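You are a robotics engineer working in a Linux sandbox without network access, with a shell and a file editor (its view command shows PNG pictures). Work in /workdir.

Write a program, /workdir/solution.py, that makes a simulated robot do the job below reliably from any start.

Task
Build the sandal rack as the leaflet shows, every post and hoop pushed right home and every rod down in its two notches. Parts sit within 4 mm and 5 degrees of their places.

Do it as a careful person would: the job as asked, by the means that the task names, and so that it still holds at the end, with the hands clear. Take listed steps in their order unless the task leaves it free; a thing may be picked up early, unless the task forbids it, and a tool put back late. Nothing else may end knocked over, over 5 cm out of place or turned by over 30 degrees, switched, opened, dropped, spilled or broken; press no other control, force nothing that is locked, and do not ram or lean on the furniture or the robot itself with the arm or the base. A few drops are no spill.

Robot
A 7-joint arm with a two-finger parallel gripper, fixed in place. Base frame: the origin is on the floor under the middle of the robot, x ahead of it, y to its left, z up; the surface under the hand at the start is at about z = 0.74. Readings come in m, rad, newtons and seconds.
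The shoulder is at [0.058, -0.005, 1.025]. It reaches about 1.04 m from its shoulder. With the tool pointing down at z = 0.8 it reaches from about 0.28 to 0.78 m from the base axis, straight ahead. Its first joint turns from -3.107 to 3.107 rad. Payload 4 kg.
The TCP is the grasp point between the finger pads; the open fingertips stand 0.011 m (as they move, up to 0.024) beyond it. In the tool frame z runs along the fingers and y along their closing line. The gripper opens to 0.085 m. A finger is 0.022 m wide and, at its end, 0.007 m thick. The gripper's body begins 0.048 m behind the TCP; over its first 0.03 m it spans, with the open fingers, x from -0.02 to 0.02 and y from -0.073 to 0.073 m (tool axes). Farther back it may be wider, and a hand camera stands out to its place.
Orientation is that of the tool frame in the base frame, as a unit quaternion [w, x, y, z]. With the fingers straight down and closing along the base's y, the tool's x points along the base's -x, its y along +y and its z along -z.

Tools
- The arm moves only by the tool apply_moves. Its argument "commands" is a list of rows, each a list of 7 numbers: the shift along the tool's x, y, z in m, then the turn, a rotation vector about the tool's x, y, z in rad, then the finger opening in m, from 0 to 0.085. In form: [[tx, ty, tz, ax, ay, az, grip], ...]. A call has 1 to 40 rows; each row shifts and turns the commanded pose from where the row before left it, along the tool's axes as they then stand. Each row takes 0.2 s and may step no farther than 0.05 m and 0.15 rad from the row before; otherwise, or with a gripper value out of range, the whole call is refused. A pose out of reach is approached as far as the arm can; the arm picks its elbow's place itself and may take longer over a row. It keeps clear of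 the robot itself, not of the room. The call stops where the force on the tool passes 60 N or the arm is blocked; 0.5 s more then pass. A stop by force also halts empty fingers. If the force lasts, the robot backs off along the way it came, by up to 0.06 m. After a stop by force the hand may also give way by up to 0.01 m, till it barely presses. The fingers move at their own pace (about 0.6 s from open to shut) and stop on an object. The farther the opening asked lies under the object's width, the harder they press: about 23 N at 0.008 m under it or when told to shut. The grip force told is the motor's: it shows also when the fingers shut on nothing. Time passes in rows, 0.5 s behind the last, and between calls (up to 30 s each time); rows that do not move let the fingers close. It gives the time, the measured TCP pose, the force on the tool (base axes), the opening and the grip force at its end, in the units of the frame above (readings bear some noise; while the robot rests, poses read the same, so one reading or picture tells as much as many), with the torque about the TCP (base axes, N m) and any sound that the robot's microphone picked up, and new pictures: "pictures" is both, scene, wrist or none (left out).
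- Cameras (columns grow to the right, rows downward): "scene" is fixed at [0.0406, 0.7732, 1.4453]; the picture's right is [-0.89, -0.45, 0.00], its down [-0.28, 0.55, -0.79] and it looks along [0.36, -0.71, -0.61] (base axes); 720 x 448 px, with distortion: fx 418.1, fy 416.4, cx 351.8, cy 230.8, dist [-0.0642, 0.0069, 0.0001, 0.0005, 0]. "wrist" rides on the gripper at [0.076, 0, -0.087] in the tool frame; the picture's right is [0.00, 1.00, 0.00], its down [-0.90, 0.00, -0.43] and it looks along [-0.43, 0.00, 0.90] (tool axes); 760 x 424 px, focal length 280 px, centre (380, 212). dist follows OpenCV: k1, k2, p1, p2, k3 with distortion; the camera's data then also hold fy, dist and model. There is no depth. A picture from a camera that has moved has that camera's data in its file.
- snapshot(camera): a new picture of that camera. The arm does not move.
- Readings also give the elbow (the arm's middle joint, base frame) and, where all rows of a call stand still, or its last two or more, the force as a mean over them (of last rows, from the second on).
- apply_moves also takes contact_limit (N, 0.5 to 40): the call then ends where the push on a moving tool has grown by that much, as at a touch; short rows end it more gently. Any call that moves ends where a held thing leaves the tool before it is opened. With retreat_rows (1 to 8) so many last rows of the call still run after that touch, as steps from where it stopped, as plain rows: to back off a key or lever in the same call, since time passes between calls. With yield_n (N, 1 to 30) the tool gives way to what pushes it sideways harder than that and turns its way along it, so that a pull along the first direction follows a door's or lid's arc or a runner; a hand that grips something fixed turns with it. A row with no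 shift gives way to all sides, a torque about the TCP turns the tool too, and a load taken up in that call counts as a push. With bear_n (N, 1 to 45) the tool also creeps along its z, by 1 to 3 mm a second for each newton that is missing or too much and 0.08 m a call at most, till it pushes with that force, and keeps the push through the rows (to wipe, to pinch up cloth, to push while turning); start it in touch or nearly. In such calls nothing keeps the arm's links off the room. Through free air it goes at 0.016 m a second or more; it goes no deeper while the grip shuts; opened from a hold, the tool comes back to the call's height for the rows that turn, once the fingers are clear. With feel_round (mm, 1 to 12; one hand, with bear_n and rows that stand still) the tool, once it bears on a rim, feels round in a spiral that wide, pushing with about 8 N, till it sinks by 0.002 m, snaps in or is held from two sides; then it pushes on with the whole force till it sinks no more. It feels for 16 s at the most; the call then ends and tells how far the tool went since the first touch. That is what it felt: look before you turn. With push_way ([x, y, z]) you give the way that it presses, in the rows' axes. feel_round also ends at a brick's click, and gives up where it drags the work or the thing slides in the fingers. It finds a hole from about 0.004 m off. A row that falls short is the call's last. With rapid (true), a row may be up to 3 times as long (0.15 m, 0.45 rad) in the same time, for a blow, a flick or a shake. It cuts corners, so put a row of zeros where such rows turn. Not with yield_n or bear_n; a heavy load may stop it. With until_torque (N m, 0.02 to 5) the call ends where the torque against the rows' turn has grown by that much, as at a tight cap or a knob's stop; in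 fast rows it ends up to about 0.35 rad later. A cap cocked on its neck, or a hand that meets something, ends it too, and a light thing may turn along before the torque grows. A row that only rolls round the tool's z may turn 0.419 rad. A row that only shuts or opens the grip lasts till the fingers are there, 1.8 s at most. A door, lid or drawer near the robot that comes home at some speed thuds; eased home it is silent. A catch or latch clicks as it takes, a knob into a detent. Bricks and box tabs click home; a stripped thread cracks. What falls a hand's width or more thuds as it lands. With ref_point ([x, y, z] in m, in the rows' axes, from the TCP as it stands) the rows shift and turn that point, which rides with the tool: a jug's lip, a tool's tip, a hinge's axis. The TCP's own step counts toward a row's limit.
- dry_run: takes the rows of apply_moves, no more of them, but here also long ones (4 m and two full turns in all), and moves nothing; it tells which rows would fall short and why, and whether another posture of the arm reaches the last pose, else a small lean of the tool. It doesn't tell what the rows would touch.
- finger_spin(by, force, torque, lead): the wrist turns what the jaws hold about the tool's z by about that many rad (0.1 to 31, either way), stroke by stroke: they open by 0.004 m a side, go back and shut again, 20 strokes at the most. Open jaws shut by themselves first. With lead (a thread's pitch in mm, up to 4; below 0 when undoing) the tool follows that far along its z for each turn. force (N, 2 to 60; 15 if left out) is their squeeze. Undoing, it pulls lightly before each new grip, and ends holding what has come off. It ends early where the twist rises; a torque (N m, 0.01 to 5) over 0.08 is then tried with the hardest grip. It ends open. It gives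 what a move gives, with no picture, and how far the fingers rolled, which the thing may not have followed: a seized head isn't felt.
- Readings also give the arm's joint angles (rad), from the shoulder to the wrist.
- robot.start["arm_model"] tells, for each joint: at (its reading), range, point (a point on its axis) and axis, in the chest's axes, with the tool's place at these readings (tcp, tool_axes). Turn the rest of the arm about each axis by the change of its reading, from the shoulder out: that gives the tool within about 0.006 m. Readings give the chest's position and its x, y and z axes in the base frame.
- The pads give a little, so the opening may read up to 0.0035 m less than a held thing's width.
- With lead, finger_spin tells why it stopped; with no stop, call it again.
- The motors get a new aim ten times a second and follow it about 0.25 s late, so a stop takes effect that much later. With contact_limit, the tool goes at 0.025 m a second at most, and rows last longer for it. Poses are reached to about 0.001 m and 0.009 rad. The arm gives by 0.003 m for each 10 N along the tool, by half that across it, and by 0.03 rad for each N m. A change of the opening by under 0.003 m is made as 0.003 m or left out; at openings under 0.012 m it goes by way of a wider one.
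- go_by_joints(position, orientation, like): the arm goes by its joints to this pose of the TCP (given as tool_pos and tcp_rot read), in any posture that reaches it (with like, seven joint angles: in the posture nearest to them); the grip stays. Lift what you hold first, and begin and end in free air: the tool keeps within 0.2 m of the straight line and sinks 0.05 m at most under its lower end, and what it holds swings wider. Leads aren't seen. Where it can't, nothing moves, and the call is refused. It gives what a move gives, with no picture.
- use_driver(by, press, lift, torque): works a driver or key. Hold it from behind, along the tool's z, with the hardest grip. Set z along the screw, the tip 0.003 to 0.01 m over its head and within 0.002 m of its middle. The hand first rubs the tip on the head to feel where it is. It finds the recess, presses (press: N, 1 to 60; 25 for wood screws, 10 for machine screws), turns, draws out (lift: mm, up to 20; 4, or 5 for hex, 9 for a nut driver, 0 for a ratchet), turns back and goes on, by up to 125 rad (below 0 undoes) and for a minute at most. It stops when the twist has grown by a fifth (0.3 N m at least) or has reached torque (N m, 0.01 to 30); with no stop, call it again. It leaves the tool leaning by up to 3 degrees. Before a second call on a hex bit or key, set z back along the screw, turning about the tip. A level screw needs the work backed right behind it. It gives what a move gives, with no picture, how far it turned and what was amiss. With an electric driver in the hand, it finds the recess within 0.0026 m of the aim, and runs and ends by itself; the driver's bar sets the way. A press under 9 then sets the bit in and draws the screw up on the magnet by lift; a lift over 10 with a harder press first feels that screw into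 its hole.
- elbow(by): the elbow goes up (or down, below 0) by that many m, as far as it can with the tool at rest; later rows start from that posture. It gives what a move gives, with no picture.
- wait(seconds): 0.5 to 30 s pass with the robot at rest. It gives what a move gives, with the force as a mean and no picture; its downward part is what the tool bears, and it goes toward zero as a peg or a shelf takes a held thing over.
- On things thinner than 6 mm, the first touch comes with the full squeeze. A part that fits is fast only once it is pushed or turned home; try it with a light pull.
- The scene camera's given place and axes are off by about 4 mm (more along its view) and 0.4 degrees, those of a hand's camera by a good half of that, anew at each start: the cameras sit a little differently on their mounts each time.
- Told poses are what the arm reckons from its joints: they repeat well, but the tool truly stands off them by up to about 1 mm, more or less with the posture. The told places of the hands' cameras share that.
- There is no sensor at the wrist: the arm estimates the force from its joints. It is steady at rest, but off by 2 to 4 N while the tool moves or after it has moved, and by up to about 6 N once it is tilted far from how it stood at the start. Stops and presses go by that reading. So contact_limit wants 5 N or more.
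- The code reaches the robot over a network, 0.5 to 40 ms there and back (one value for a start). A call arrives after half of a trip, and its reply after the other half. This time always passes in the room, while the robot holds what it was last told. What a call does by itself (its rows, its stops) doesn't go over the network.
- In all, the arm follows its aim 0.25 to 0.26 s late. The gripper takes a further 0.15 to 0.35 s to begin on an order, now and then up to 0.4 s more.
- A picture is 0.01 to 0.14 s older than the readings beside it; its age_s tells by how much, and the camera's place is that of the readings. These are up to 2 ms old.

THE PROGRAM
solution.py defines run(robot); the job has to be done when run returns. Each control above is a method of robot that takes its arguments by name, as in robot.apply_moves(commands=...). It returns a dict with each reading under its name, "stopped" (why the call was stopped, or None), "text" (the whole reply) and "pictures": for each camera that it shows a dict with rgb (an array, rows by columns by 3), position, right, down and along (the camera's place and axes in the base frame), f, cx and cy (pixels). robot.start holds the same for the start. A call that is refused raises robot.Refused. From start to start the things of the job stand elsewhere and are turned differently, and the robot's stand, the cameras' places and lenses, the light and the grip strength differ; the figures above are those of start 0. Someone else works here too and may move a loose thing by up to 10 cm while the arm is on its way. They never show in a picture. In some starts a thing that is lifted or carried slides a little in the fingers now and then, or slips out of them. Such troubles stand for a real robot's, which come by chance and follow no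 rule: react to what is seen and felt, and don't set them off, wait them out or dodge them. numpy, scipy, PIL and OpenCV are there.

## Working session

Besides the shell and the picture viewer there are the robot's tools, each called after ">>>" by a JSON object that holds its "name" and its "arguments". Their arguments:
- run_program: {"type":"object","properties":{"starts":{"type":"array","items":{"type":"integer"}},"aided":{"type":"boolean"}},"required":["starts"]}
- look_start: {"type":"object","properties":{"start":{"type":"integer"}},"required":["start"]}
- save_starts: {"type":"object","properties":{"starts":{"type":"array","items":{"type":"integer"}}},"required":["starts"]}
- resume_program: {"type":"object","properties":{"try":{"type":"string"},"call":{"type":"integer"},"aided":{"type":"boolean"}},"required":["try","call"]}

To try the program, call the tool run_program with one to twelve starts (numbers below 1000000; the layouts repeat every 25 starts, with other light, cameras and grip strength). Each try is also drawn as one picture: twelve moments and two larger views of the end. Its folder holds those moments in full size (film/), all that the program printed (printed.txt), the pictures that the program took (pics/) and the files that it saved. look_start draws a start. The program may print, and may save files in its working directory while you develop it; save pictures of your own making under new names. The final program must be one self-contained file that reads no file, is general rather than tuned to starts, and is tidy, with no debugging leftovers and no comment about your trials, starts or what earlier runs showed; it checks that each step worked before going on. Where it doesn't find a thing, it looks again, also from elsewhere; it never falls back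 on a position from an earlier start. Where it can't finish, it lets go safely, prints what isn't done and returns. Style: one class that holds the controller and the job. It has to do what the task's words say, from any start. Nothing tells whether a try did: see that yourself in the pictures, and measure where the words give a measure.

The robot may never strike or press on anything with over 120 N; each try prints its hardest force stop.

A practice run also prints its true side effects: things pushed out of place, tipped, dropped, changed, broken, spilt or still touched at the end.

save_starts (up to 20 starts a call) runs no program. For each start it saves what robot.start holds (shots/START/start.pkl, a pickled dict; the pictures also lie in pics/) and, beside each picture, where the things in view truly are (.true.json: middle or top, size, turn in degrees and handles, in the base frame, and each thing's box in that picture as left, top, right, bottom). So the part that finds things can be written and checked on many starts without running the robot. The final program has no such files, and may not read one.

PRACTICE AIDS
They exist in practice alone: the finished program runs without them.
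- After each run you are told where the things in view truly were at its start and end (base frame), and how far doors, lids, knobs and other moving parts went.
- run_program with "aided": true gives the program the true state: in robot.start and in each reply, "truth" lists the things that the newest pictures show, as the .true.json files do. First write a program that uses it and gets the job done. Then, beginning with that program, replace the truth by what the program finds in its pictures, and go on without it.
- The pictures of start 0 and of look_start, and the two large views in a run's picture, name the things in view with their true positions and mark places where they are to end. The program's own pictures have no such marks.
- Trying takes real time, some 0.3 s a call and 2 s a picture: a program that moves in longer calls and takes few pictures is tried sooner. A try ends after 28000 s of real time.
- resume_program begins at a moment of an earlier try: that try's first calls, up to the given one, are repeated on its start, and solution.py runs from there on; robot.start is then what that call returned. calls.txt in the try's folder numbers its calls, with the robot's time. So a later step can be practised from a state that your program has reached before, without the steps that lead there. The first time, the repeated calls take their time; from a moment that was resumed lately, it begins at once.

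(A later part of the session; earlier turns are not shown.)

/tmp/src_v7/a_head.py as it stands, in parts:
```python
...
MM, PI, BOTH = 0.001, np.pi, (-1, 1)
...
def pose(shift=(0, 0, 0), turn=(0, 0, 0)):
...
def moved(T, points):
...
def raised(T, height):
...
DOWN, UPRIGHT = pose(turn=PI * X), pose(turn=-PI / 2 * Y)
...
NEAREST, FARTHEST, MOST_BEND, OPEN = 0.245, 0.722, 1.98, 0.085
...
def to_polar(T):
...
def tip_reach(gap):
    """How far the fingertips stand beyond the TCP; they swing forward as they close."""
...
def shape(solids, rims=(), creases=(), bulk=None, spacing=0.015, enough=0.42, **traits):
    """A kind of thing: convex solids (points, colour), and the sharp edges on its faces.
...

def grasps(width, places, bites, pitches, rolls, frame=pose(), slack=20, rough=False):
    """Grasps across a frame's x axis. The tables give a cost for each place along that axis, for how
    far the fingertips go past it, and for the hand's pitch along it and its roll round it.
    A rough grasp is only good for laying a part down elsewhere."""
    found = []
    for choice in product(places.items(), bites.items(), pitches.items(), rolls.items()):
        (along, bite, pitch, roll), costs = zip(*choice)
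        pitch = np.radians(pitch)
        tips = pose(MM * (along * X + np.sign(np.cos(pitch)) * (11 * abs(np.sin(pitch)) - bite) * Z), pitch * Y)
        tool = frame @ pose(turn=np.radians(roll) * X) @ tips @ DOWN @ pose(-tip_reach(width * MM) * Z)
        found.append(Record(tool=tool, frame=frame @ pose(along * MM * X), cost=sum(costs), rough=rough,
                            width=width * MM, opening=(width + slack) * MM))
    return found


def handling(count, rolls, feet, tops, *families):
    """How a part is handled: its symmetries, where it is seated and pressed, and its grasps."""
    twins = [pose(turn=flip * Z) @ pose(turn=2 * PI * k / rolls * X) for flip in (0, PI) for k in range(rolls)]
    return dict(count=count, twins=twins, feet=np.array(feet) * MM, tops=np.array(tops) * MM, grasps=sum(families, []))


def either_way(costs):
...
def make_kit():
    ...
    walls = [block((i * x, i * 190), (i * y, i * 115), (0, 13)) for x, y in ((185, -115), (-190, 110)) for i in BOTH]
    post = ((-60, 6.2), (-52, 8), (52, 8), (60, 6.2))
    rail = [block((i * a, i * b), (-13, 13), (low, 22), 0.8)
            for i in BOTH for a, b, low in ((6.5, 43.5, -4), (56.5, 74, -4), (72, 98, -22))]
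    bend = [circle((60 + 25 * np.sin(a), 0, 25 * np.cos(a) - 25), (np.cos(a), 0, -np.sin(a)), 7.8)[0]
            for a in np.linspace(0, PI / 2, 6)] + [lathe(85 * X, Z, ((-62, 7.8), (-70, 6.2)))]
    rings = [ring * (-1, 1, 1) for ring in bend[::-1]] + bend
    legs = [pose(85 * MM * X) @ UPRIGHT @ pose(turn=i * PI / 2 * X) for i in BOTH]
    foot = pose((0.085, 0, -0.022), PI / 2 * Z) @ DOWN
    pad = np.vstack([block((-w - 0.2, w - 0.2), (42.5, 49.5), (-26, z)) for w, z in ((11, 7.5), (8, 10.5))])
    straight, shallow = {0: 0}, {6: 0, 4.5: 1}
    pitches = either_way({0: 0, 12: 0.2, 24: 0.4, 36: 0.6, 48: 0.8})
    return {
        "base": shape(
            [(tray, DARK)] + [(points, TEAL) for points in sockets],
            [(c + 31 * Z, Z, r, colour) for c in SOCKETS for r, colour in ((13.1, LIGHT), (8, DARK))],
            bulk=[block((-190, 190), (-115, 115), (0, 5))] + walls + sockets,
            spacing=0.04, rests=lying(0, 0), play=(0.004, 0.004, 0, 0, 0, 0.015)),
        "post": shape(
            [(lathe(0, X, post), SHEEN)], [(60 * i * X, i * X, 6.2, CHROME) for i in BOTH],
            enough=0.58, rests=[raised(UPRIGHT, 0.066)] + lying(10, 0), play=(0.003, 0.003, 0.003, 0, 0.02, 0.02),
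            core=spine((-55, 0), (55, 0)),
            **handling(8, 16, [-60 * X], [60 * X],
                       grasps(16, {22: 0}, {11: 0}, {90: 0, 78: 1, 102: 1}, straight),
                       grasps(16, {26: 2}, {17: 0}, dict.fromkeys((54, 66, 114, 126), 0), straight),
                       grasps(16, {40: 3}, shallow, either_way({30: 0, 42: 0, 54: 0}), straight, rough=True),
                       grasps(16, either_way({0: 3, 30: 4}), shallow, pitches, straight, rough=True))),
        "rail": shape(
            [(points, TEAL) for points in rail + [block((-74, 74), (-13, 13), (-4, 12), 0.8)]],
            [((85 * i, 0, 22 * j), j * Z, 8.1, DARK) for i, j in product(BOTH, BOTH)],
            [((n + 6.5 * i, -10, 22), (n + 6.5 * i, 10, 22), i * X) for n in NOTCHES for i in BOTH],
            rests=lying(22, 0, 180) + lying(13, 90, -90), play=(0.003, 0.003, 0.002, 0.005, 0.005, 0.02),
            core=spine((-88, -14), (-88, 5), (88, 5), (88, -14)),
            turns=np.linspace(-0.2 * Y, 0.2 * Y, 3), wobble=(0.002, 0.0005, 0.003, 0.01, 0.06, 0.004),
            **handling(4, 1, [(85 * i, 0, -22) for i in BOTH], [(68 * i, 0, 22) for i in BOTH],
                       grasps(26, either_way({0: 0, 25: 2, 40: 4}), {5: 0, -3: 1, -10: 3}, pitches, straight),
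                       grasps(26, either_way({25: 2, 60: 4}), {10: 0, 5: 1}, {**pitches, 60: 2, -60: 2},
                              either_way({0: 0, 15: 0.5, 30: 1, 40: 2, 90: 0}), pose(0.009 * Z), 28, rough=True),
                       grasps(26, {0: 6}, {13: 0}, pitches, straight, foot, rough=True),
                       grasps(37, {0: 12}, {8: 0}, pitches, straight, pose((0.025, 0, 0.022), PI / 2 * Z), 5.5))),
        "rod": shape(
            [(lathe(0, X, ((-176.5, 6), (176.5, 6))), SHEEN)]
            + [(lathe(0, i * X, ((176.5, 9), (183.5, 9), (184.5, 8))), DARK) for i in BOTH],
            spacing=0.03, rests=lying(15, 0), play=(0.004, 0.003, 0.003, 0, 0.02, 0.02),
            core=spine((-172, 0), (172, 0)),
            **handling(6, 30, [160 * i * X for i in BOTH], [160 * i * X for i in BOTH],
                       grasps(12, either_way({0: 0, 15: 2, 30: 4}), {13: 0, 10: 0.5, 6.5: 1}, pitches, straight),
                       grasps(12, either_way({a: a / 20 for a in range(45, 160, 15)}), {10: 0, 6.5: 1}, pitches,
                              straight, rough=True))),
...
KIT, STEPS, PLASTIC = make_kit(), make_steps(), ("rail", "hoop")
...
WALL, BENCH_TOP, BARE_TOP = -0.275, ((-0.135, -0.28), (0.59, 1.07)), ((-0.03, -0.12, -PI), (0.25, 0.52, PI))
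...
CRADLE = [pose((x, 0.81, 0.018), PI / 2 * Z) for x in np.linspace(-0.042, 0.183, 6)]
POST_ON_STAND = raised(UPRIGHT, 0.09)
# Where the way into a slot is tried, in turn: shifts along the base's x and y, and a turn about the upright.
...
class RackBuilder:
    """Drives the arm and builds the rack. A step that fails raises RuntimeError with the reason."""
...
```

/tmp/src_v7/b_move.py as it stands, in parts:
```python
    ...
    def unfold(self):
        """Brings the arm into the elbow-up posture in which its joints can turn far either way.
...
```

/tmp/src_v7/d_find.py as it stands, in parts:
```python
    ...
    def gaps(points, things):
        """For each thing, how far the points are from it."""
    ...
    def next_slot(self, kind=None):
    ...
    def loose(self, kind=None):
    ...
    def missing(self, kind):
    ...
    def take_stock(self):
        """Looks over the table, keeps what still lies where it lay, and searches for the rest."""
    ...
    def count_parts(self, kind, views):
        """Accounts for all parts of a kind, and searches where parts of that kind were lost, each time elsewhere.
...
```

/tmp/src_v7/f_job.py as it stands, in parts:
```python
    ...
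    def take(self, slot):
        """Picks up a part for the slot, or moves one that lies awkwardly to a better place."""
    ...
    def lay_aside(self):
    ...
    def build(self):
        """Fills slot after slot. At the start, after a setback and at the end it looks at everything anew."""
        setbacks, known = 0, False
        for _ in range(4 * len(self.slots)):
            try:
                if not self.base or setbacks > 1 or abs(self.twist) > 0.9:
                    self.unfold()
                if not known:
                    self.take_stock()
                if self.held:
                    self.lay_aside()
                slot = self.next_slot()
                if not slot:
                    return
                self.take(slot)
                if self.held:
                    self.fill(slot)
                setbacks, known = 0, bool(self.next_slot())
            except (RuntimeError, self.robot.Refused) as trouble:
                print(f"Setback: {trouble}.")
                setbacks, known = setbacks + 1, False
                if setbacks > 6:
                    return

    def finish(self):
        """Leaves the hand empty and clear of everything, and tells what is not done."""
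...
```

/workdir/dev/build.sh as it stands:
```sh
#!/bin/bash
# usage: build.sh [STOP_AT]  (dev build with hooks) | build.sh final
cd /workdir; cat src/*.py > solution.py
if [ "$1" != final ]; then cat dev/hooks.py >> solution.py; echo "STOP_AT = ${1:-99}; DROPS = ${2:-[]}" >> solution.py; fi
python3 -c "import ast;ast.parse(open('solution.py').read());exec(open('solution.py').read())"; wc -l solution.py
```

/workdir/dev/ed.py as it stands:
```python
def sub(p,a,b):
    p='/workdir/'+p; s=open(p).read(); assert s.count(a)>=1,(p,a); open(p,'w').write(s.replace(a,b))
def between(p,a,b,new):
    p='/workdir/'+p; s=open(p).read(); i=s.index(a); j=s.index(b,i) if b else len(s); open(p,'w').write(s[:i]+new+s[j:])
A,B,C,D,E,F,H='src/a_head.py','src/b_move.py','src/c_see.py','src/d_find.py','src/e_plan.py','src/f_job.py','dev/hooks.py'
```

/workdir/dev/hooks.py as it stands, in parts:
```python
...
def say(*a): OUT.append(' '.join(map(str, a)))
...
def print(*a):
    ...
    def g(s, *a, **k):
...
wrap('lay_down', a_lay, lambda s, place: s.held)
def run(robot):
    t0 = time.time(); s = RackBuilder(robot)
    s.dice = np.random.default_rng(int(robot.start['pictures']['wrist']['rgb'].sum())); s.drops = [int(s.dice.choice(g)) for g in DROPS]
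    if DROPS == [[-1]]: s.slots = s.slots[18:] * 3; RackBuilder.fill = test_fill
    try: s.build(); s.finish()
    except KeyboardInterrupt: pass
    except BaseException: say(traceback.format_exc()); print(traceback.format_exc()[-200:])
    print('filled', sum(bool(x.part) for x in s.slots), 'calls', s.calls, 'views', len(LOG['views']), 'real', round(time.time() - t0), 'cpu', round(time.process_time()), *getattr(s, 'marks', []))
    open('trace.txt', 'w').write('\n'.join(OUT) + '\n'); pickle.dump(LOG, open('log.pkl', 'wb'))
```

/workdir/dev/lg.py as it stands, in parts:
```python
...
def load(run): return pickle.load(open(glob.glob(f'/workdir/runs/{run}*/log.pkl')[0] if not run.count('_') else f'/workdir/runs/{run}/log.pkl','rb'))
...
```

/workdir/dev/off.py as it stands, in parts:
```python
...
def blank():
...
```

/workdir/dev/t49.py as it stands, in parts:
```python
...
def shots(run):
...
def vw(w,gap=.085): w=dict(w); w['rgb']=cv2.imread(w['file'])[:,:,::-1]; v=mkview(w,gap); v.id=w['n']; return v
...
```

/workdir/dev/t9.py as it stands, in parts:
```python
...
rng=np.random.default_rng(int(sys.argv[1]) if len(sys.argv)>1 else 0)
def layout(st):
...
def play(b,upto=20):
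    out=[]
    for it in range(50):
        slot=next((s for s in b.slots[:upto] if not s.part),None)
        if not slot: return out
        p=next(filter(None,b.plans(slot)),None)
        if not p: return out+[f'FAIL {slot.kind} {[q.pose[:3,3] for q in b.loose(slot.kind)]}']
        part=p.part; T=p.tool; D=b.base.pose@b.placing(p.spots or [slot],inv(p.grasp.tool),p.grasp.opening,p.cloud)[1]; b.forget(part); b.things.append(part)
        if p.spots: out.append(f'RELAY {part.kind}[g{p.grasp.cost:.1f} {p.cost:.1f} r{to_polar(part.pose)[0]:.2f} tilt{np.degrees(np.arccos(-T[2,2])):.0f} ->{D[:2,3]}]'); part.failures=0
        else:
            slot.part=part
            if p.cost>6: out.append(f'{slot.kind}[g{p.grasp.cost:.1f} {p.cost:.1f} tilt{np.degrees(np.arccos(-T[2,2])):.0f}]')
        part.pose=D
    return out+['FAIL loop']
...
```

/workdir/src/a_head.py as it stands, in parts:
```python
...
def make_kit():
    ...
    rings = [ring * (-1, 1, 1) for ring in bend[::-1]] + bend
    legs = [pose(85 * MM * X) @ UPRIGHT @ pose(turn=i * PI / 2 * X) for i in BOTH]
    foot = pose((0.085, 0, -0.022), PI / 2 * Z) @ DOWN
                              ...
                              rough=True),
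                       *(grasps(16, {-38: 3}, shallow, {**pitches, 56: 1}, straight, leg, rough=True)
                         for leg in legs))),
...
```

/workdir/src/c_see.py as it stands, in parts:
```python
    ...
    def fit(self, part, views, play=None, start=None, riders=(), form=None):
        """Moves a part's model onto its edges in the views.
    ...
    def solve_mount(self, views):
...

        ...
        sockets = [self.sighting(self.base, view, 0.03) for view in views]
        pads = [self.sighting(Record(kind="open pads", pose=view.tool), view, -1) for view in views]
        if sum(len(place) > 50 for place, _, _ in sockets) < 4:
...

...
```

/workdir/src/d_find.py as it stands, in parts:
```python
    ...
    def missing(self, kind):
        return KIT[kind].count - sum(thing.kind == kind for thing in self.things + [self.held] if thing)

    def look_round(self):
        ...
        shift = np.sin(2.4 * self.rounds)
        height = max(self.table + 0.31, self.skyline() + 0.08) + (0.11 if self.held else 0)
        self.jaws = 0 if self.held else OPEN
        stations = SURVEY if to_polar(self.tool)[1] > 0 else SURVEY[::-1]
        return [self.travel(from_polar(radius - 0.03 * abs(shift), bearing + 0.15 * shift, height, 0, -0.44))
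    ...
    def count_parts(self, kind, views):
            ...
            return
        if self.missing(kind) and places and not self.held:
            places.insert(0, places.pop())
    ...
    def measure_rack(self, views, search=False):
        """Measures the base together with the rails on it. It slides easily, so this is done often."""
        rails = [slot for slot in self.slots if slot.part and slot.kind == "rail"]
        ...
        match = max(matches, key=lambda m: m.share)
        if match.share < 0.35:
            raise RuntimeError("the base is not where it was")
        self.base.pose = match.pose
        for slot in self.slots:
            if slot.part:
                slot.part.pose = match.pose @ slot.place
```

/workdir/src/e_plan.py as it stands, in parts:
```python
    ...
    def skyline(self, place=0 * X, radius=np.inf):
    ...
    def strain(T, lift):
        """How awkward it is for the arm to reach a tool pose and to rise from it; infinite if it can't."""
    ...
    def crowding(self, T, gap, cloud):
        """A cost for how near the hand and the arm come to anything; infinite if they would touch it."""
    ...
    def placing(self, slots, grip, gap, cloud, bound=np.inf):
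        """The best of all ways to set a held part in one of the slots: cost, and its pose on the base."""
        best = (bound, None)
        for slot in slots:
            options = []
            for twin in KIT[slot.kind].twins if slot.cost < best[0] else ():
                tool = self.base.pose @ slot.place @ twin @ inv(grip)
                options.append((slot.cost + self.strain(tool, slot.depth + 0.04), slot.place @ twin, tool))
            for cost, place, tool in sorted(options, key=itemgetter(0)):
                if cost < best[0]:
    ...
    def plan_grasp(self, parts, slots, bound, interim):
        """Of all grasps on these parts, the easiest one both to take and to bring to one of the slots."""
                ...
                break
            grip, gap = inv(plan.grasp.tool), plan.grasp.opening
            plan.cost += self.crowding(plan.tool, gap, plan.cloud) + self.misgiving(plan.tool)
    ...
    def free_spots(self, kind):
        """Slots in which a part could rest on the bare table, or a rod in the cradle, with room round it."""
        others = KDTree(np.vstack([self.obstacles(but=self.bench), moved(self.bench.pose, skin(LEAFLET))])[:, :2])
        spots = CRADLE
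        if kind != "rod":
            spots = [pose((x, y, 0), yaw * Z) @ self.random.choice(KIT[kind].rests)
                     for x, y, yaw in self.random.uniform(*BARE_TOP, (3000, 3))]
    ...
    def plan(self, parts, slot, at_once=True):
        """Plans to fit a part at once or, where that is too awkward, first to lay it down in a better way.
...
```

```bash
cd /workdir/dev; python3 t49.py 028_start5025 0.6 485 487 500; cp ../pics/a.png /tmp/a1.png; python3 lg.py 022_start24 v214 v232 v244 023_start8 v256 v271 v272 s=0.6 c=3; python3 -c "
import cv2,numpy as np
a,b=cv2.imread('/tmp/a1.png'),cv2.imread('/workdir/pics/a.png'); w=min(a.shape[1],b.shape[1]); cv2.imwrite('/workdir/pics/a.png',np.vstack([a[:,:w],b[:,:w]]))"; sed -n 485,493p ../runs/028_start5025/calls.txt
```

```text
(no output)
```

View /workdir/pics/a.png

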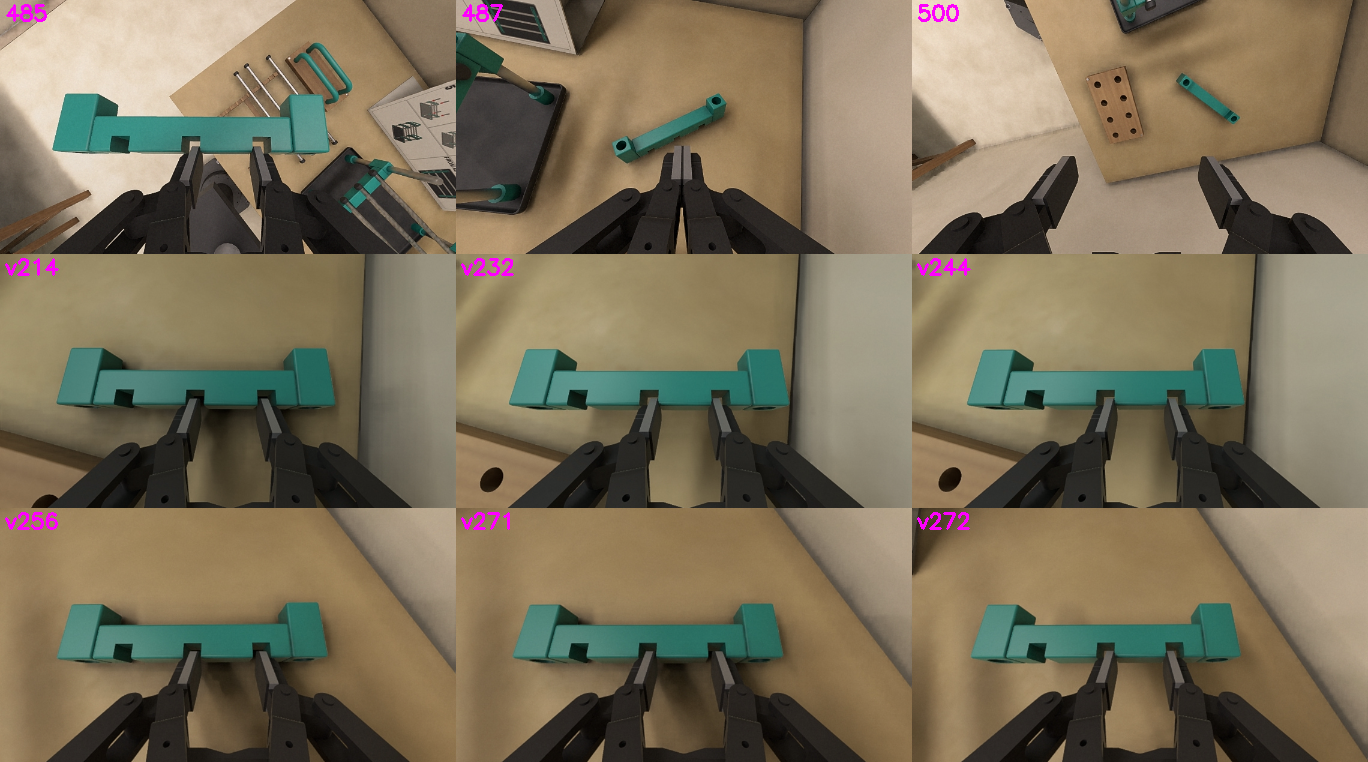

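```bash
cd /workdir/dev; export OMP_NUM_THREADS=1; cat > t50.py <<'E'
from t49 import *
from lg import load
L=load('029_start5025'); F=L['fits'][191]
b=blank(); b.mount=F['mount']; b.table=F['table']; b.things=[Record(kind=k,pose=T,failures=0) for k,T,own in F['things'] if not (k=='rail' and T[2,3]<.8)]
b.base=b.things[0]; b.bench=[t for t in b.things if t.kind=='rod cradle'][0]; b.in_stand=[]
b.slots=[Record(step=step,kind=kind,depth=depth*MM,place=place,cost=0,part=None,tries=0) for step,(kind,depth,places) in enumerate(STEPS,2) for place in places]
for s in b.slots:
    for t in b.things:
        if t.kind==s.kind and norm((t.pose-b.base.pose@s.place)[:3,3])<.01: s.part=t
W={w['n']:w for w in shots('028_start5025')}
V=[vw(W[n]) for n in range(492,500)]; near=[vw(W[n]) for n in range(500,504)]
b.look_at=lambda *a: near; b.lost_at['rail']=[np.array((.5,-.52,.95))]
b.count_parts('rail',V)
for p in b.loose('rail'): print(p.pose, b.fit(p,V+near)); t=time.time(); q=b.plan([p],b.next_slot()); print(q and q.cost,time.time()-t)
pickle.dump([(t.kind,t.pose) for t in b.things],open('/tmp/t50.pkl','wb'))
E
python3 t50.py
```

```text
[[-0.66  0.75  0.01  0.61]
 [ 0.75  0.66  0.   -0.56]
 [-0.    0.01 -1.    0.76]
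 [ 0.    0.    0.    1.  ]] namespace(pose=array([[-0.66,  0.75,  0.01,  0.61],
       [ 0.75,  0.66,  0.  , -0.56],
       [-0.  ,  0.01, -1.  ,  0.76],
       [ 0.  ,  0.  ,  0.  ,  1.  ]]), hits=np.int64(1470), share=np.float64(0.9094283593170007), evidence=np.int64(1341))
None 12.39016318321228
```

```bash
cd /workdir/dev; export OMP_NUM_THREADS=1; cat > tt.py <<'E'
from ed import *
between(A,"def grasps(width","def handling",'''def grasps(width, places, bites, pitches, rolls, frame=pose(), slack=20, rough=False, skew=0.0):
    """Grasps across a frame's x axis. The tables give a cost for each place along that axis, for how
    far the fingertips go past it, and for the hand's pitch along it and its roll round it.
    A rough grasp is only good for laying a part down elsewhere. A skew one turns the part as the fingers shut."""
    found = []
    for choice in product(places.items(), bites.items(), pitches.items(), rolls.items()):
        (along, bite, pitch, roll), costs = zip(*choice)
        place, pitch = frame @ pose(along * MM * X), np.radians(pitch)
        tips = pose(MM * np.sign(np.cos(pitch)) * (11 * abs(np.sin(pitch)) - bite) * Z, pitch * Y)
        hand = pose(turn=np.radians(roll) * X) @ tips @ DOWN @ pose(-tip_reach(width * MM) * Z)
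        found.append(Record(tool=place @ pose(turn=skew * Z) @ hand, grip=inv(place @ hand), frame=place,
                            cost=sum(costs), rough=rough, width=width * MM, opening=(width + slack) * MM))
    return found


''')
sub(A,"""    foot = pose((0.085, 0, -0.022), PI / 2 * Z) @ DOWN
""","""    beam, foot = pose(0.009 * Z), pose((0.085, 0, -0.022), PI / 2 * Z) @ DOWN
    ankles = [leg @ pose(0.013 * Z) for leg in legs]
""")
sub(A,"""48: 0.8})
    return {""","""48: 0.8})
    steep, sideways = {**pitches, 60: 2, -60: 2}, either_way({90: 0})
    return {""")
between(A,"                       grasps(26, either_way({25: 2, 60: 4})",'        "rod": shape(','''                       grasps(26, either_way({25: 2, 60: 4}), {10: 0, 5: 1}, steep,
                              {**either_way({0: 0, 15: 0.5, 30: 1, 40: 2}), 180: 0}, beam, 28, rough=True),
                       grasps(26, {25: 2}, {9: 0, 5: 1}, steep, sideways, beam, 46, rough=True),
                       grasps(44, {85: 5}, {9: 0, 2: 1}, steep, sideways, slack=16, rough=True),
                       grasps(26, {0: 8}, {13: 0}, pitches, straight, foot, rough=True),
                       *(grasps(26, {-17 - max(pitch, 0) / 3: 8}, {18: 0}, {pitch: cost}, straight, ankle, rough=True)
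                         for ankle in ankles for pitch, cost in pitches.items()),
                       grasps(37, {0: 14}, {8: 0}, pitches, straight, pose((0.025, 0, 0.022), PI / 2 * Z), 5.5,
                              rough=True))),
''')
sub(A,"""shallow, pitches, straight, rough=True))),
        "rail\"""","""shallow, pitches, straight, rough=True),
                       *(grasps(16, {0: 9}, {6: 0}, {36: 0, 48: 0}, straight, slack=40, rough=True, skew=0.7 * i)
                         for i in BOTH))),
        "rail\"""")
sub(A,"POST_ON_STAND = raised(UPRIGHT, 0.09)","POST_ON_STAND, RAIL_ON_END = raised(UPRIGHT, 0.09), raised(UPRIGHT, 0.098)")
sub(E,"grip, gap = inv(plan.grasp.tool), plan.grasp.opening","grip, gap = plan.grasp.grip, plan.grasp.opening")
sub(E,"""        spots = CRADLE
        if kind != "rod":
            spots = [pose((x, y, 0), yaw * Z) @ self.random.choice(KIT[kind].rests)""","""        spots, rests = CRADLE, KIT[kind].rests + [RAIL_ON_END] * (kind == "rail")
        if kind != "rod":
            spots = [pose((x, y, 0), yaw * Z) @ self.random.choice(rests)""")
E
python3 tt.py; sed -i 's/inv(p.grasp.tool)/p.grasp.grip/' t9.py; grep -n "def handling" -A5 ../src/a_head.py
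```

```text
212:def handling(count, rolls, feet, tops, *families):
213-    """How a part is handled: its symmetries, where it is seated and pressed, and its grasps."""
214-    twins = [pose(turn=flip * Z) @ pose(turn=2 * PI * k / rolls * X) for flip in (0, PI) for k in range(rolls)]
215-    return dict(count=count, twins=twins, feet=np.array(feet) * MM, tops=np.array(tops) * MM, grasps=sum(families, []))
216-
217-
```

```bash
cd /workdir/dev; export OMP_NUM_THREADS=1; cat > tt.py <<'E'
from ed import *
sub(E,'''        """The best of all ways to set a held part in one of the slots: cost, and its pose on the base."""
''','''        """The best of all ways to set a held part in one of the slots: cost, and its pose on the base.

        A hand that leans over its camera sees little of the slot, which adds to the cost.
        """
''')
sub(E,"""                options.append((slot.cost + self.strain(tool, slot.depth + 0.04), slot.place @ twin, tool))
""","""                cost = slot.cost + self.strain(tool, slot.depth + 0.04) + 10 * max(-tool[2, 0] - 0.35, 0)
                options.append((cost, slot.place @ twin, tool))
""")
sub(D,'''        """Measures the base together with the rails on it. It slides easily, so this is done often."""''',
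'''        """Measures the base and the rails on it, if the views show them. It slides easily, so this is done often."""''')
sub(D,"""        if match.share < 0.35:
            raise RuntimeError("the base is not where it was")
        self.base.pose = match.pose
        for slot in self.slots:
            if slot.part:
                slot.part.pose = match.pose @ slot.place""","""        if match.share > 0.35:
            self.base.pose = match.pose
        elif match.evidence < -60:
            raise RuntimeError("the base is not where it was")
        for slot in self.slots:
            if slot.part:
                slot.part.pose = self.base.pose @ slot.place""")
sub(D,"""self.skyline() + 0.08) + (0.11 if self.held else 0)
        self.jaws = 0 if self.held else OPEN
""","""self.skyline() + 0.08)
        self.jaws = OPEN
""")
sub(D,"if self.missing(kind) and places and not self.held:","if self.missing(kind) and places:")
sub(D,"for thing in self.things + [self.held] if thing)","for thing in self.things)")
sub(F,"""                if not known:
                    self.take_stock()
                if self.held:
                    self.lay_aside()
""","""                if self.held:
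                    self.grasp.cost += 2
                    self.lay_aside()
                if not known:
                    self.take_stock()
""")
E
python3 tt.py; cat > t48.py <<'E'
"""random fallen parts: is there a plan, and by which rests does it lead?"""
from t9 import *
kind,upto=sys.argv[2],int(sys.argv[3])
def state(T): return 'E' if abs(T[2,0])>.9 else 'S' if abs(T[2,1])>.9 or kind=='post' else 'U' if T[2,2]>0 else 'D'
for st in (2,13,20):
    b=layout(st); play(b,upto); slot=b.slots[upto]; part=b.loose(kind)[0]; out=[]
    for k in range(int(sys.argv[4])):
        oth=[t for t in b.things if t is not part]
        while 1:
            T=b.bench.pose@pose((*rng.uniform((-.1,-.22),(.42,.6)),-.001),rng.uniform(-PI,PI)*Z)@rng.choice(KIT[kind].rests[1:])
            c=moved(T,KIT[kind].core)
            if np.min(b.gaps(c,oth))>.014 and c[:,1].min()>b.bench.pose[1,3]+WALL+.015 and not ((inv(b.bench.pose)@T)[:2,3]>(.3,.1)).all(): break
        part.pose=T; t=time.time(); s=f'{state(T)}{to_polar(T)[0]:.2f}'
        for it in range(5):
            p=b.plan([part],slot)
            if not p: s+=f'NONE{T[:2,3]}gap{np.min(b.gaps(c,oth))*1e3:.0f}'; break
            s+=f'-{p.grasp.cost:.1f}-'
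            if not p.spots: break
            part.pose=b.base.pose@b.placing(p.spots,p.grasp.grip,p.grasp.opening,p.cloud)[1]; s+=state(part.pose)
        out.append(s+f'({time.time()-t:.0f}s)')
    print(st,*out,flush=True)
E
(timeout 550 python3 t48.py 1 rail 13 10 > /tmp/a.txt 2>&1 &); timeout 550 python3 t48.py 2 rail 4 10 > /tmp/b.txt 2>&1; sleep 20; cat /tmp/a.txt /tmp/b.txt
```

```text
2 S0.68-14.6-U-0.0-(20s) S0.67-6.8-E-0.6-(19s) S0.98NONE[ 0.79 -0.66]gap75(18s) S0.33-8.2-S-2.6-E-0.6-(21s) S0.73-2.6-E-4.5-U-0.2-(22s) S0.62-2.6-E-2.6-(21s) S0.44-14.8-U-0.2-(18s) S0.93NONE[ 0.74 -0.64]gap24(18s) D0.41-3.8-E-0.6-(2s) D0.70-3.8-E-0.6-(2s)
13 S0.28-2.6-E-0.6-(3s) S0.65-2.0-S-6.8-E-0.6-(51s) S0.82-5.6-E-0.6-(22s) D0.86-2.6-E-0.6-(4s) S0.90-2.8-E-0.6-(3s) D0.62-2.2-D-2.6-E-0.6-(27s) D0.89-5.8-E-0.6-(2s) S0.29-2.6-E-0.6-(2s) D0.58-2.2-D-2.6-E-0.6-(26s) S0.32-6.8-E-0.6-(25s)
20 S0.29-3.6-E-0.6-(2s) S0.72-5.8-E-0.8-(25s) S0.22-3.8-E-0.6-(2s) D0.62-2.6-E-0.6-(2s) S0.87-5.8-E-0.6-(21s) D0.80-8.6-D-2.6-E-0.6-(46s) D0.40-5.8-E-0.6-(17s) S0.67-3.6-E-0.8-(27s) D0.38-3.6-E-0.6-(2s) S0.57-2.2-S-4.0-E-0.6-(22s)
2 S0.78-2.6-E-0.6-(17s) S0.71-2.6-E-0.6-(21s) S0.99-8.6-D-2.6-E-0.6-(42s) S0.91NONE[ 0.71 -0.64]gap47(18s) S0.93NONE[ 0.72 -0.65]gap16(18s) S0.89-8.6-S-2.8-E-0.6-(38s) D0.63-2.6-E-0.6-(2s) D0.30-2.6-E-0.6-(2s) S0.86NONE[ 0.82 -0.41]gap75(21s) S0.93-14.8-S-2.6-E-0.6-(33s)
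13 S0.86-8.4-S-2.6-E-0.6-(14s) D0.48-8.0-D-2.6-E-0.6-(21s) S0.83-8.4-S-2.6-E-0.6-(23s) S0.84-8.6-D-2.6-E-0.6-(20s) D0.89-8.6-D-2.6-E-0.6-(22s) S0.81-8.8-D-3.6-E-0.6-(37s) S0.67-7.0-E-2.6-(26s) D0.83-8.8-D-2.6-E-0.6-(22s) S0.65-6.8-E-0.6-(20s) S0.84NONE[ 0.77 -0.45]gap28(20s)
```

```bash
cd /workdir/dev; export OMP_NUM_THREADS=1; cat > t51.py <<'E'
"""largest radius at which a lying part can be taken, by its heading"""
from t9 import *
b=layout(2); cloud=np.zeros((1,3))
for kind in ('rail','post','hoop','rod'):
  for rest in KIT[kind].rests[:3]:
    out=[]
    for yaw in range(0,360 if kind in PLASTIC and abs(rest[2,2])<.5 else 91,15):
        R=pose(turn=np.radians(yaw)*Z)@rest; G=[R@tw@g.tool for tw in KIT[kind].twins for g in KIT[kind].grasps]; O=[g.opening for tw in KIT[kind].twins for g in KIT[kind].grasps]
        G=[T for T,o in zip(G,O) if T[2,2]<-.45 and b.crowding(pose((.6,0,.7395))@T,o,cloud)<np.inf]; s=''
        for r in np.arange(.66,1.1,.03):
            if not any(b.strain(pose((r+.06,0,.74))@T,.14)<np.inf for T in G): break
        out.append(f'{r-.03:.2f}')
    print(kind,rest[2,:3],*out,flush=True)
E
python3 t51.py
```

```text
rail [0. 0. 1.] 1.02 1.02 1.02 1.02 0.96 0.93 0.93
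rail [ 0.  0. -1.] 1.02 1.02 0.99 0.93 0.99 0.99 0.87
rail [0. 1. 0.] 0.93 1.02 0.96 0.93 0.96 0.99 0.99 0.99 0.99 0.96 0.96 1.02 0.93 1.02 0.96 0.90 0.96 0.99 0.69 0.96 0.93 0.90 0.96 1.02
post [1. 0. 0.] 0.96 0.99 0.99 0.96 0.99 0.99 0.96
post [0. 0. 1.] 0.99 0.96 0.93 0.87 0.87 0.84 0.81
hoop [0. 0. 1.] 0.93 0.99 0.96 0.99 0.99 0.99 0.96
hoop [0. 1. 0.] 0.96 0.93 0.90 0.96 0.99 0.99 0.99 0.99 0.99 0.96 0.90 0.93 0.96 0.93 0.90 0.87 0.87 0.81 0.69 0.81 0.87 0.87 0.90 0.93
hoop [ 0. -1.  0.] 0.96 0.93 0.90 0.87 0.87 0.81 0.69 0.81 0.87 0.87 0.90 0.93 0.96 0.93 0.90 0.96 0.99 0.99 0.99 0.99 0.99 0.96 0.90 0.93
rod [0. 0. 1.] 1.05 1.05 1.05 0.96 0.87 0.78 0.75
```

```bash
cd /workdir/dev; export OMP_NUM_THREADS=1; cat > tt.py <<'E'
from ed import *
sub(A,"legs = [pose(85 * MM * X) @ UPRIGHT @ pose(turn=i * PI / 2 * X) for i in BOTH]","legs = [pose(85 * MM * X, i * PI / 2 * Y) @ pose(turn=j * PI / 2 * X) for i, j in product(BOTH, BOTH)]")
sub(A,"    ankles = [leg @ pose(0.013 * Z) for leg in legs]\n","")
between(A,"                       *(grasps(26, {-17 - max","                       grasps(37,",'''                       *(grasps(26, {0: 8}, {5: 0}, {pitch: pitches[pitch]}, straight,
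                                raised(leg, -MM * (17 + max(pitch * leg[2, 0], 0) / 3)), rough=True)
                         for leg, pitch in product(legs, pitches)),
''')
between(A,"                       *(grasps(16, {-38: 3}",'        "open pads"','''                       *(grasps(16, {0: 3}, shallow, {**pitches, 56 * leg[2, 0]: 1}, straight, raised(leg, -0.038),
                                rough=True) for leg in legs))),
''')
sub(H,"def run(robot):\n",'''def relay(s, part, rest, only=None):
    """Test set-up: lays a part down in a given rest."""
    form = KIT[part.kind]; rests, grasps = form.rests, form.grasps; end = globals()['RAIL_ON_END']
    form.rests = [rest]; globals()['RAIL_ON_END'] = rest; spots = s.free_spots(part.kind); form.rests = rests; globals()['RAIL_ON_END'] = end
    spots = [spots[k] for k in s.dice.permutation(len(spots))[:12]]
    form.grasps = list(filter(only, grasps)); plan = s.plan_grasp([part], spots, np.inf, True); form.grasps = grasps
    s.marks = getattr(s, 'marks', [])
    if not plan.part: return s.marks.append('noplan')
    s.plans = lambda slot: iter([plan]); say('  SETUP', plan.grasp.cost, plan.grasp.width)
    try: s.take(s.next_slot(part.kind)); s.marks.append(f'g{plan.grasp.cost:.1f}>{part.pose[2, :3]}')
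    except RuntimeError as e: s.marks.append(str(e)); s.held and s.lay_aside(); s.take_stock()
    del s.plans
_build = RackBuilder.build
def test_rests(s):
    s.unfold(); s.take_stock(); R = KIT['rail'].rests; P = KIT['post'].rests
    a, b = sorted(s.loose('rail'), key=lambda p: norm(p.pose[:2, 3] - (.5, -.45)))[:2]
    relay(s, a, RAIL_ON_END); relay(s, a, R[2]); relay(s, a, R[2], lambda g: 8 <= g.cost < 9 and abs(g.frame[2, 0]) > .9)
    relay(s, b, RAIL_ON_END); relay(s, b, R[1])
    p = s.loose('post')[0]; relay(s, p, P[0]); relay(s, p, P[1]); relay(s, p, P[1], lambda g: g.cost == 9)
    for q in s.loose('rail') + s.loose('post'): q.failures = 0 if q is a or q is b or q is p else 25
    _build(s)
def run(robot):
''')
sub(H,"    try: s.build(); s.finish()","    if DROPS == [[-2]]: RackBuilder.build = test_rests\n    try: s.build(); s.finish()")
E
python3 tt.py; python3 t51.py; ./build.sh 6 '[[-2]]'
```

```text
rail [0. 0. 1.] 1.02 1.02 1.02 1.02 0.96 0.93 0.93
rail [ 0.  0. -1.] 1.02 1.02 0.99 0.93 0.99 0.99 0.96
rail [0. 1. 0.] 0.93 1.02 0.96 0.93 0.96 0.99 0.99 0.99 0.99 0.96 0.96 1.02 0.93 1.02 0.96 0.90 0.96 0.99 0.93 0.96 0.93 0.90 0.96 1.02
post [1. 0. 0.] 0.96 0.99 0.99 0.96 0.99 0.99 0.96
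post [0. 0. 1.] 0.99 0.96 0.93 0.87 0.87 0.84 0.81
hoop [0. 0. 1.] 0.93 0.99 0.96 0.99 0.99 0.99 0.96
hoop [0. 1. 0.] 0.96 0.93 0.90 0.96 0.99 0.99 0.99 0.99 0.99 0.96 0.90 0.93 0.96 0.93 0.90 0.93 0.96 0.96 0.84 0.96 0.96 0.93 0.90 0.93
hoop [ 0. -1.  0.] 0.96 0.93 0.90 0.93 0.96 0.96 0.84 0.96 0.96 0.93 0.90 0.93 0.96 0.93 0.90 0.96 0.99 0.99 0.99 0.99 0.99 0.96 0.90 0.93
rod [0. 0. 1.] 1.05 1.05 1.05 0.96 0.87 0.78 0.75
1565 solution.py
```

>>> {"name": "run_program", "arguments": {"starts": [5025,106,113,101], "aided": true}}

```text
start 5025: the program ran to its end; ended at 933 s after 233 calls; force stops 0; side effects: none; picture: runs/030_start5025/film.png
truly, at the start (base frame, m): rack base middle [0.52, -0.15, 0.755], turned -83.0 degrees; short post middle [0.333, -0.445, 0.806], turned -90.0 degrees; short post middle [0.333, -0.495, 0.806], turned -90.0 degrees; short post middle [0.333, -0.545, 0.806], turned -90.0 degrees; short post middle [0.333, -0.595, 0.806], turned -90.0 degrees; side rail middle [0.33, -0.255, 0.762], turned 4.0 degrees; side rail middle [0.647, -0.448, 0.762], turned 104.0 degrees; shelf rod middle [0.318, 0.29, 0.758], turned -90.0 degrees; shelf rod middle [0.363, 0.29, 0.758], turned -90.0 degrees; shelf rod middle [0.408, 0.29, 0.758], turned -90.0 degrees; short post middle [0.387, -0.445, 0.806], turned -90.0 degrees; short post middle [0.387, -0.495, 0.806], turned -90.0 degrees; short post middle [0.387, -0.545, 0.806], turned -90.0 degrees; short post middle [0.387, -0.595, 0.806], turned -90.0 degrees; side rail middle [0.542, -0.538, 0.762], turned -101.0 degrees; side rail middle [0.553, -0.669, 0.762], turned 127.0 degrees
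truly, at the end (base frame, m): rack base middle [0.519, -0.151, 0.755], turned -83.0 degrees; short post middle [0.454, -0.32, 0.805], turned -128.0 degrees; short post middle [0.414, -0.003, 0.805], turned -15.0 degrees; short post middle [0.333, -0.545, 0.806], turned -90.0 degrees; short post middle [0.333, -0.595, 0.806], turned -90.0 degrees; side rail middle [0.499, 0.008, 0.867], turned 97.0 degrees; side rail middle [0.632, -0.452, 0.762], turned 104.0 degrees; shelf rod middle [0.318, 0.29, 0.758], turned -90.0 degrees; shelf rod middle [0.363, 0.29, 0.758], turned -90.0 degrees; shelf rod middle [0.408, 0.29, 0.758], turned -90.0 degrees; short post middle [0.623, -0.299, 0.805], turned 2.0 degrees; short post middle [0.583, 0.018, 0.805], turned -38.0 degrees; short post middle [0.387, -0.545, 0.806], turned -90.0 degrees; short post middle [0.387, -0.595, 0.806], turned -90.0 degrees; side rail middle [0.539, -0.309, 0.867], turned -83.0 degrees; side rail middle [0.553, -0.669, 0.762], turned 127.0 degrees
filled 6 calls 233 views 124 real 934 cpu 224 g4.6>[ 1.  0. -0.] noplan noplan a rail slipped out of the fingers noplan g0.0>[ 1.  0. -0.] g3.6>[-0.  0.  1.] noplan po0.3/0.2 po0.4/-0.6 po0.0/-0.1 po0.2/-0.5 ra0.2/-0.3 ra0.1/-0.1

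start 106: the program ran to its end; ended at 1275 s after 339 calls; force stops 0; side effects: none; picture: runs/030_start106/film.png
truly, at the start (base frame, m): rack base middle [0.505, -0.081, 0.755], turned -101.0 degrees; short post middle [0.333, -0.395, 0.806], turned -90.0 degrees; short post middle [0.333, -0.445, 0.806], turned -90.0 degrees; short post middle [0.333, -0.495, 0.806], turned -90.0 degrees; short post middle [0.333, -0.545, 0.806], turned -90.0 degrees; side rail middle [0.755, -0.566, 0.762], turned -114.0 degrees; side rail middle [0.558, -0.427, 0.762], turned 84.0 degrees; shelf rod middle [0.268, 0.261, 0.749], turned -89.0 degrees; shelf rod middle [0.363, 0.34, 0.758], turned -90.0 degrees; shelf rod middle [0.408, 0.34, 0.758], turned -90.0 degrees; short post middle [0.387, -0.395, 0.806], turned -90.0 degrees; short post middle [0.387, -0.445, 0.806], turned -90.0 degrees; short post middle [0.387, -0.495, 0.806], turned -90.0 degrees; short post middle [0.387, -0.545, 0.806], turned -90.0 degrees; side rail middle [0.537, -0.507, 0.762], turned -84.0 degrees; side rail middle [0.399, -0.615, 0.762], turned 78.0 degrees
truly, at the end (base frame, m): rack base middle [0.503, -0.08, 0.755], turned -101.0 degrees; short post middle [0.39, -0.221, 0.805], turned -56.0 degrees; short post middle [0.333, -0.445, 0.806], turned -90.0 degrees; short post middle [0.45, 0.093, 0.805], turned 11.0 degrees; short post middle [0.333, -0.545, 0.806], turned -90.0 degrees; side rail middle [0.755, -0.566, 0.762], turned -114.0 degrees; side rail middle [0.473, -0.237, 0.867], turned -101.0 degrees; shelf rod middle [0.268, 0.261, 0.749], turned -89.0 degrees; shelf rod middle [0.363, 0.34, 0.758], turned -90.0 degrees; shelf rod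 middle [0.408, 0.34, 0.758], turned -90.0 degrees; short post middle [0.556, -0.253, 0.805], turned 31.0 degrees; short post middle [0.387, -0.445, 0.806], turned -90.0 degrees; short post middle [0.617, 0.061, 0.805], turned -34.0 degrees; short post middle [0.387, -0.545, 0.806], turned -90.0 degrees; side rail middle [0.534, 0.077, 0.867], turned 79.0 degrees; side rail middle [0.399, -0.615, 0.762], turned 78.0 degrees
Setback: a rail can't be set down the way it is held.
filled 6 calls 339 views 165 real 1239 cpu 290 g2.6>[ 1. -0. -0.] noplan noplan g0.6>[-1. -0.  0.] g2.6>[ 0. -0. -1.] g0.0>[ 1. -0.  0.] g3.0>[-0.  0.  1.] noplan po0.2/1.2 po0.4/0.3 po0.4/0.5 po0.2/0.4 ra0.4/-0.0 ra0.6/0.6[1]

start 113: the program ran to its end; ended at 1882 s after 421 calls; force stops 0; side effects: sr rail3 on the floor; picture: runs/030_start113/film.png
truly, at the start (base frame, m): rack base middle [0.502, -0.068, 0.755], turned -87.0 degrees; short post middle [0.333, -0.395, 0.806], turned -90.0 degrees; short post middle [0.333, -0.445, 0.806], turned -90.0 degrees; short post middle [0.333, -0.495, 0.806], turned -90.0 degrees; short post middle [0.333, -0.545, 0.806], turned -90.0 degrees; side rail middle [0.62, -0.322, 0.762], turned -87.0 degrees; side rail middle [0.643, -0.422, 0.762], turned -103.0 degrees; shelf rod middle [0.278, 0.319, 0.749], turned -86.0 degrees; shelf rod middle [0.364, 0.34, 0.758], turned -90.0 degrees; shelf rod middle [0.409, 0.34, 0.758], turned -90.0 degrees; short post middle [0.387, -0.395, 0.806], turned -90.0 degrees; short post middle [0.387, -0.445, 0.806], turned -90.0 degrees; short post middle [0.387, -0.495, 0.806], turned -90.0 degrees; short post middle [0.387, -0.545, 0.806], turned -90.0 degrees; side rail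 middle [0.722, -0.616, 0.762], turned 108.0 degrees; side rail middle [0.53, -0.513, 0.762], turned -76.0 degrees
truly, at the end (base frame, m): rack base middle [0.501, -0.068, 0.755], turned -87.0 degrees; short post middle [0.578, 0.096, 0.805], turned -20.0 degrees; short post middle [0.333, -0.445, 0.806], turned -90.0 degrees; short post middle [0.594, -0.223, 0.805], turned -54.0 degrees; short post middle [0.408, 0.088, 0.805], turned -50.0 degrees; side rail middle [0.509, -0.228, 0.867], turned -87.0 degrees; side rail middle [0.632, -0.484, 0.753], turned -110.0 degrees; shelf rod middle [0.278, 0.319, 0.749], turned -86.0 degrees; shelf rod middle [0.364, 0.34, 0.758], turned -90.0 degrees; shelf rod middle [0.409, 0.34, 0.758], turned -90.0 degrees; short post middle [0.442, -0.522, 0.748], turned 24.0 degrees; short post middle [0.387, -0.445, 0.806], turned -90.0 degrees; short post middle [0.424, -0.232, 0.805], turned -42.0 degrees; short post middle [0.387, -0.545, 0.806], turned -90.0 degrees; side rail middle [0.493, 0.092, 0.867], turned 93.0 degrees; side rail middle [-0.109, -0.433, 0.013], turned 52.0 degrees
Setback: a post is not where it was.
Setback: a rail is not where it was.
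Setback: a rail is not where it was.
Setback: a post slipped out of the fingers.
filled 6 calls 421 views 270 real 2056 cpu 920 a rail slipped out of the fingers noplan noplan a rail slipped out of the fingers noplan g0.0>[1. 0. 0.] g3.0>[ 0. -0.  1.] g9.0>[ 0. -0.  1.] po0.7/0.3 po0.5/0.6 po1.0/0.8 po0.2/0.2 ra0.5/-0.6 ra0.5/-0.1

start 101: the program ran to its end; ended at 1281 s after 365 calls; force stops 0; side effects: none; picture: runs/030_start101/film.png
truly, at the start (base frame, m): rack base middle [0.483, -0.064, 0.755], turned -97.0 degrees; short post middle [0.283, -0.395, 0.806], turned -90.0 degrees; short post middle [0.283, -0.445, 0.806], turned -90.0 degrees; short post middle [0.283, -0.495, 0.806], turned -90.0 degrees; short post middle [0.283, -0.545, 0.806], turned -90.0 degrees; side rail middle [0.671, -0.318, 0.762], turned 96.0 degrees; side rail middle [0.486, -0.433, 0.762], turned -127.0 degrees; shelf rod middle [0.217, 0.368, 0.749], turned -89.0 degrees; shelf rod middle [0.314, 0.34, 0.758], turned -90.0 degrees; shelf rod middle [0.359, 0.34, 0.758], turned -90.0 degrees; short post middle [0.337, -0.395, 0.806], turned -90.0 degrees; short post middle [0.337, -0.445, 0.806], turned -90.0 degrees; short post middle [0.337, -0.495, 0.806], turned -90.0 degrees; short post middle [0.337, -0.545, 0.806], turned -90.0 degrees; side rail middle [0.385, -0.316, 0.762], turned -86.0 degrees; side rail middle [0.696, -0.495, 0.762], turned -51.0 degrees
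truly, at the end (base frame, m): rack base middle [0.482, -0.065, 0.755], turned -97.0 degrees; short post middle [0.283, -0.395, 0.806], turned -90.0 degrees; short post middle [0.283, -0.445, 0.806], turned -90.0 degrees; short post middle [0.417, 0.104, 0.805], turned 16.0 degrees; short post middle [0.379, -0.214, 0.805], turned -29.0 degrees; side rail middle [0.671, -0.318, 0.762], turned 96.0 degrees; side rail middle [0.463, -0.224, 0.867], turned 83.0 degrees; shelf rod middle [0.217, 0.368, 0.749], turned -89.0 degrees; shelf rod middle [0.314, 0.34, 0.758], turned -90.0 degrees; shelf rod middle [0.359, 0.34, 0.758], turned -90.0 degrees; short post middle [0.337, -0.395, 0.806], turned -90.0 degrees; short post middle [0.337, -0.445, 0.806], turned -90.0 degrees; short post middle [0.586, 0.084, 0.805], turned -29.0 degrees; short post middle [0.548, -0.234, 0.805], turned -163.0 degrees; side rail middle [0.501, 0.094, 0.867], turned 83.0 degrees; side rail middle [0.696, -0.495, 0.762], turned -51.0 degrees
Setback: a rail sat askew in the fingers.
filled 6 calls 365 views 166 real 1281 cpu 267 g6.1>[1. 0. 0.] noplan noplan g0.6>[ 1.  0. -0.] g5.8>[-0.  0. -1.] g0.0>[ 1.  0. -0.] g3.0>[0. 0. 1.] noplan po0.6/0.5 po0.2/0.1 po0.3/-0.1 po0.3/0.4 ra0.2/0.2[1] ra0.6/0.1
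```

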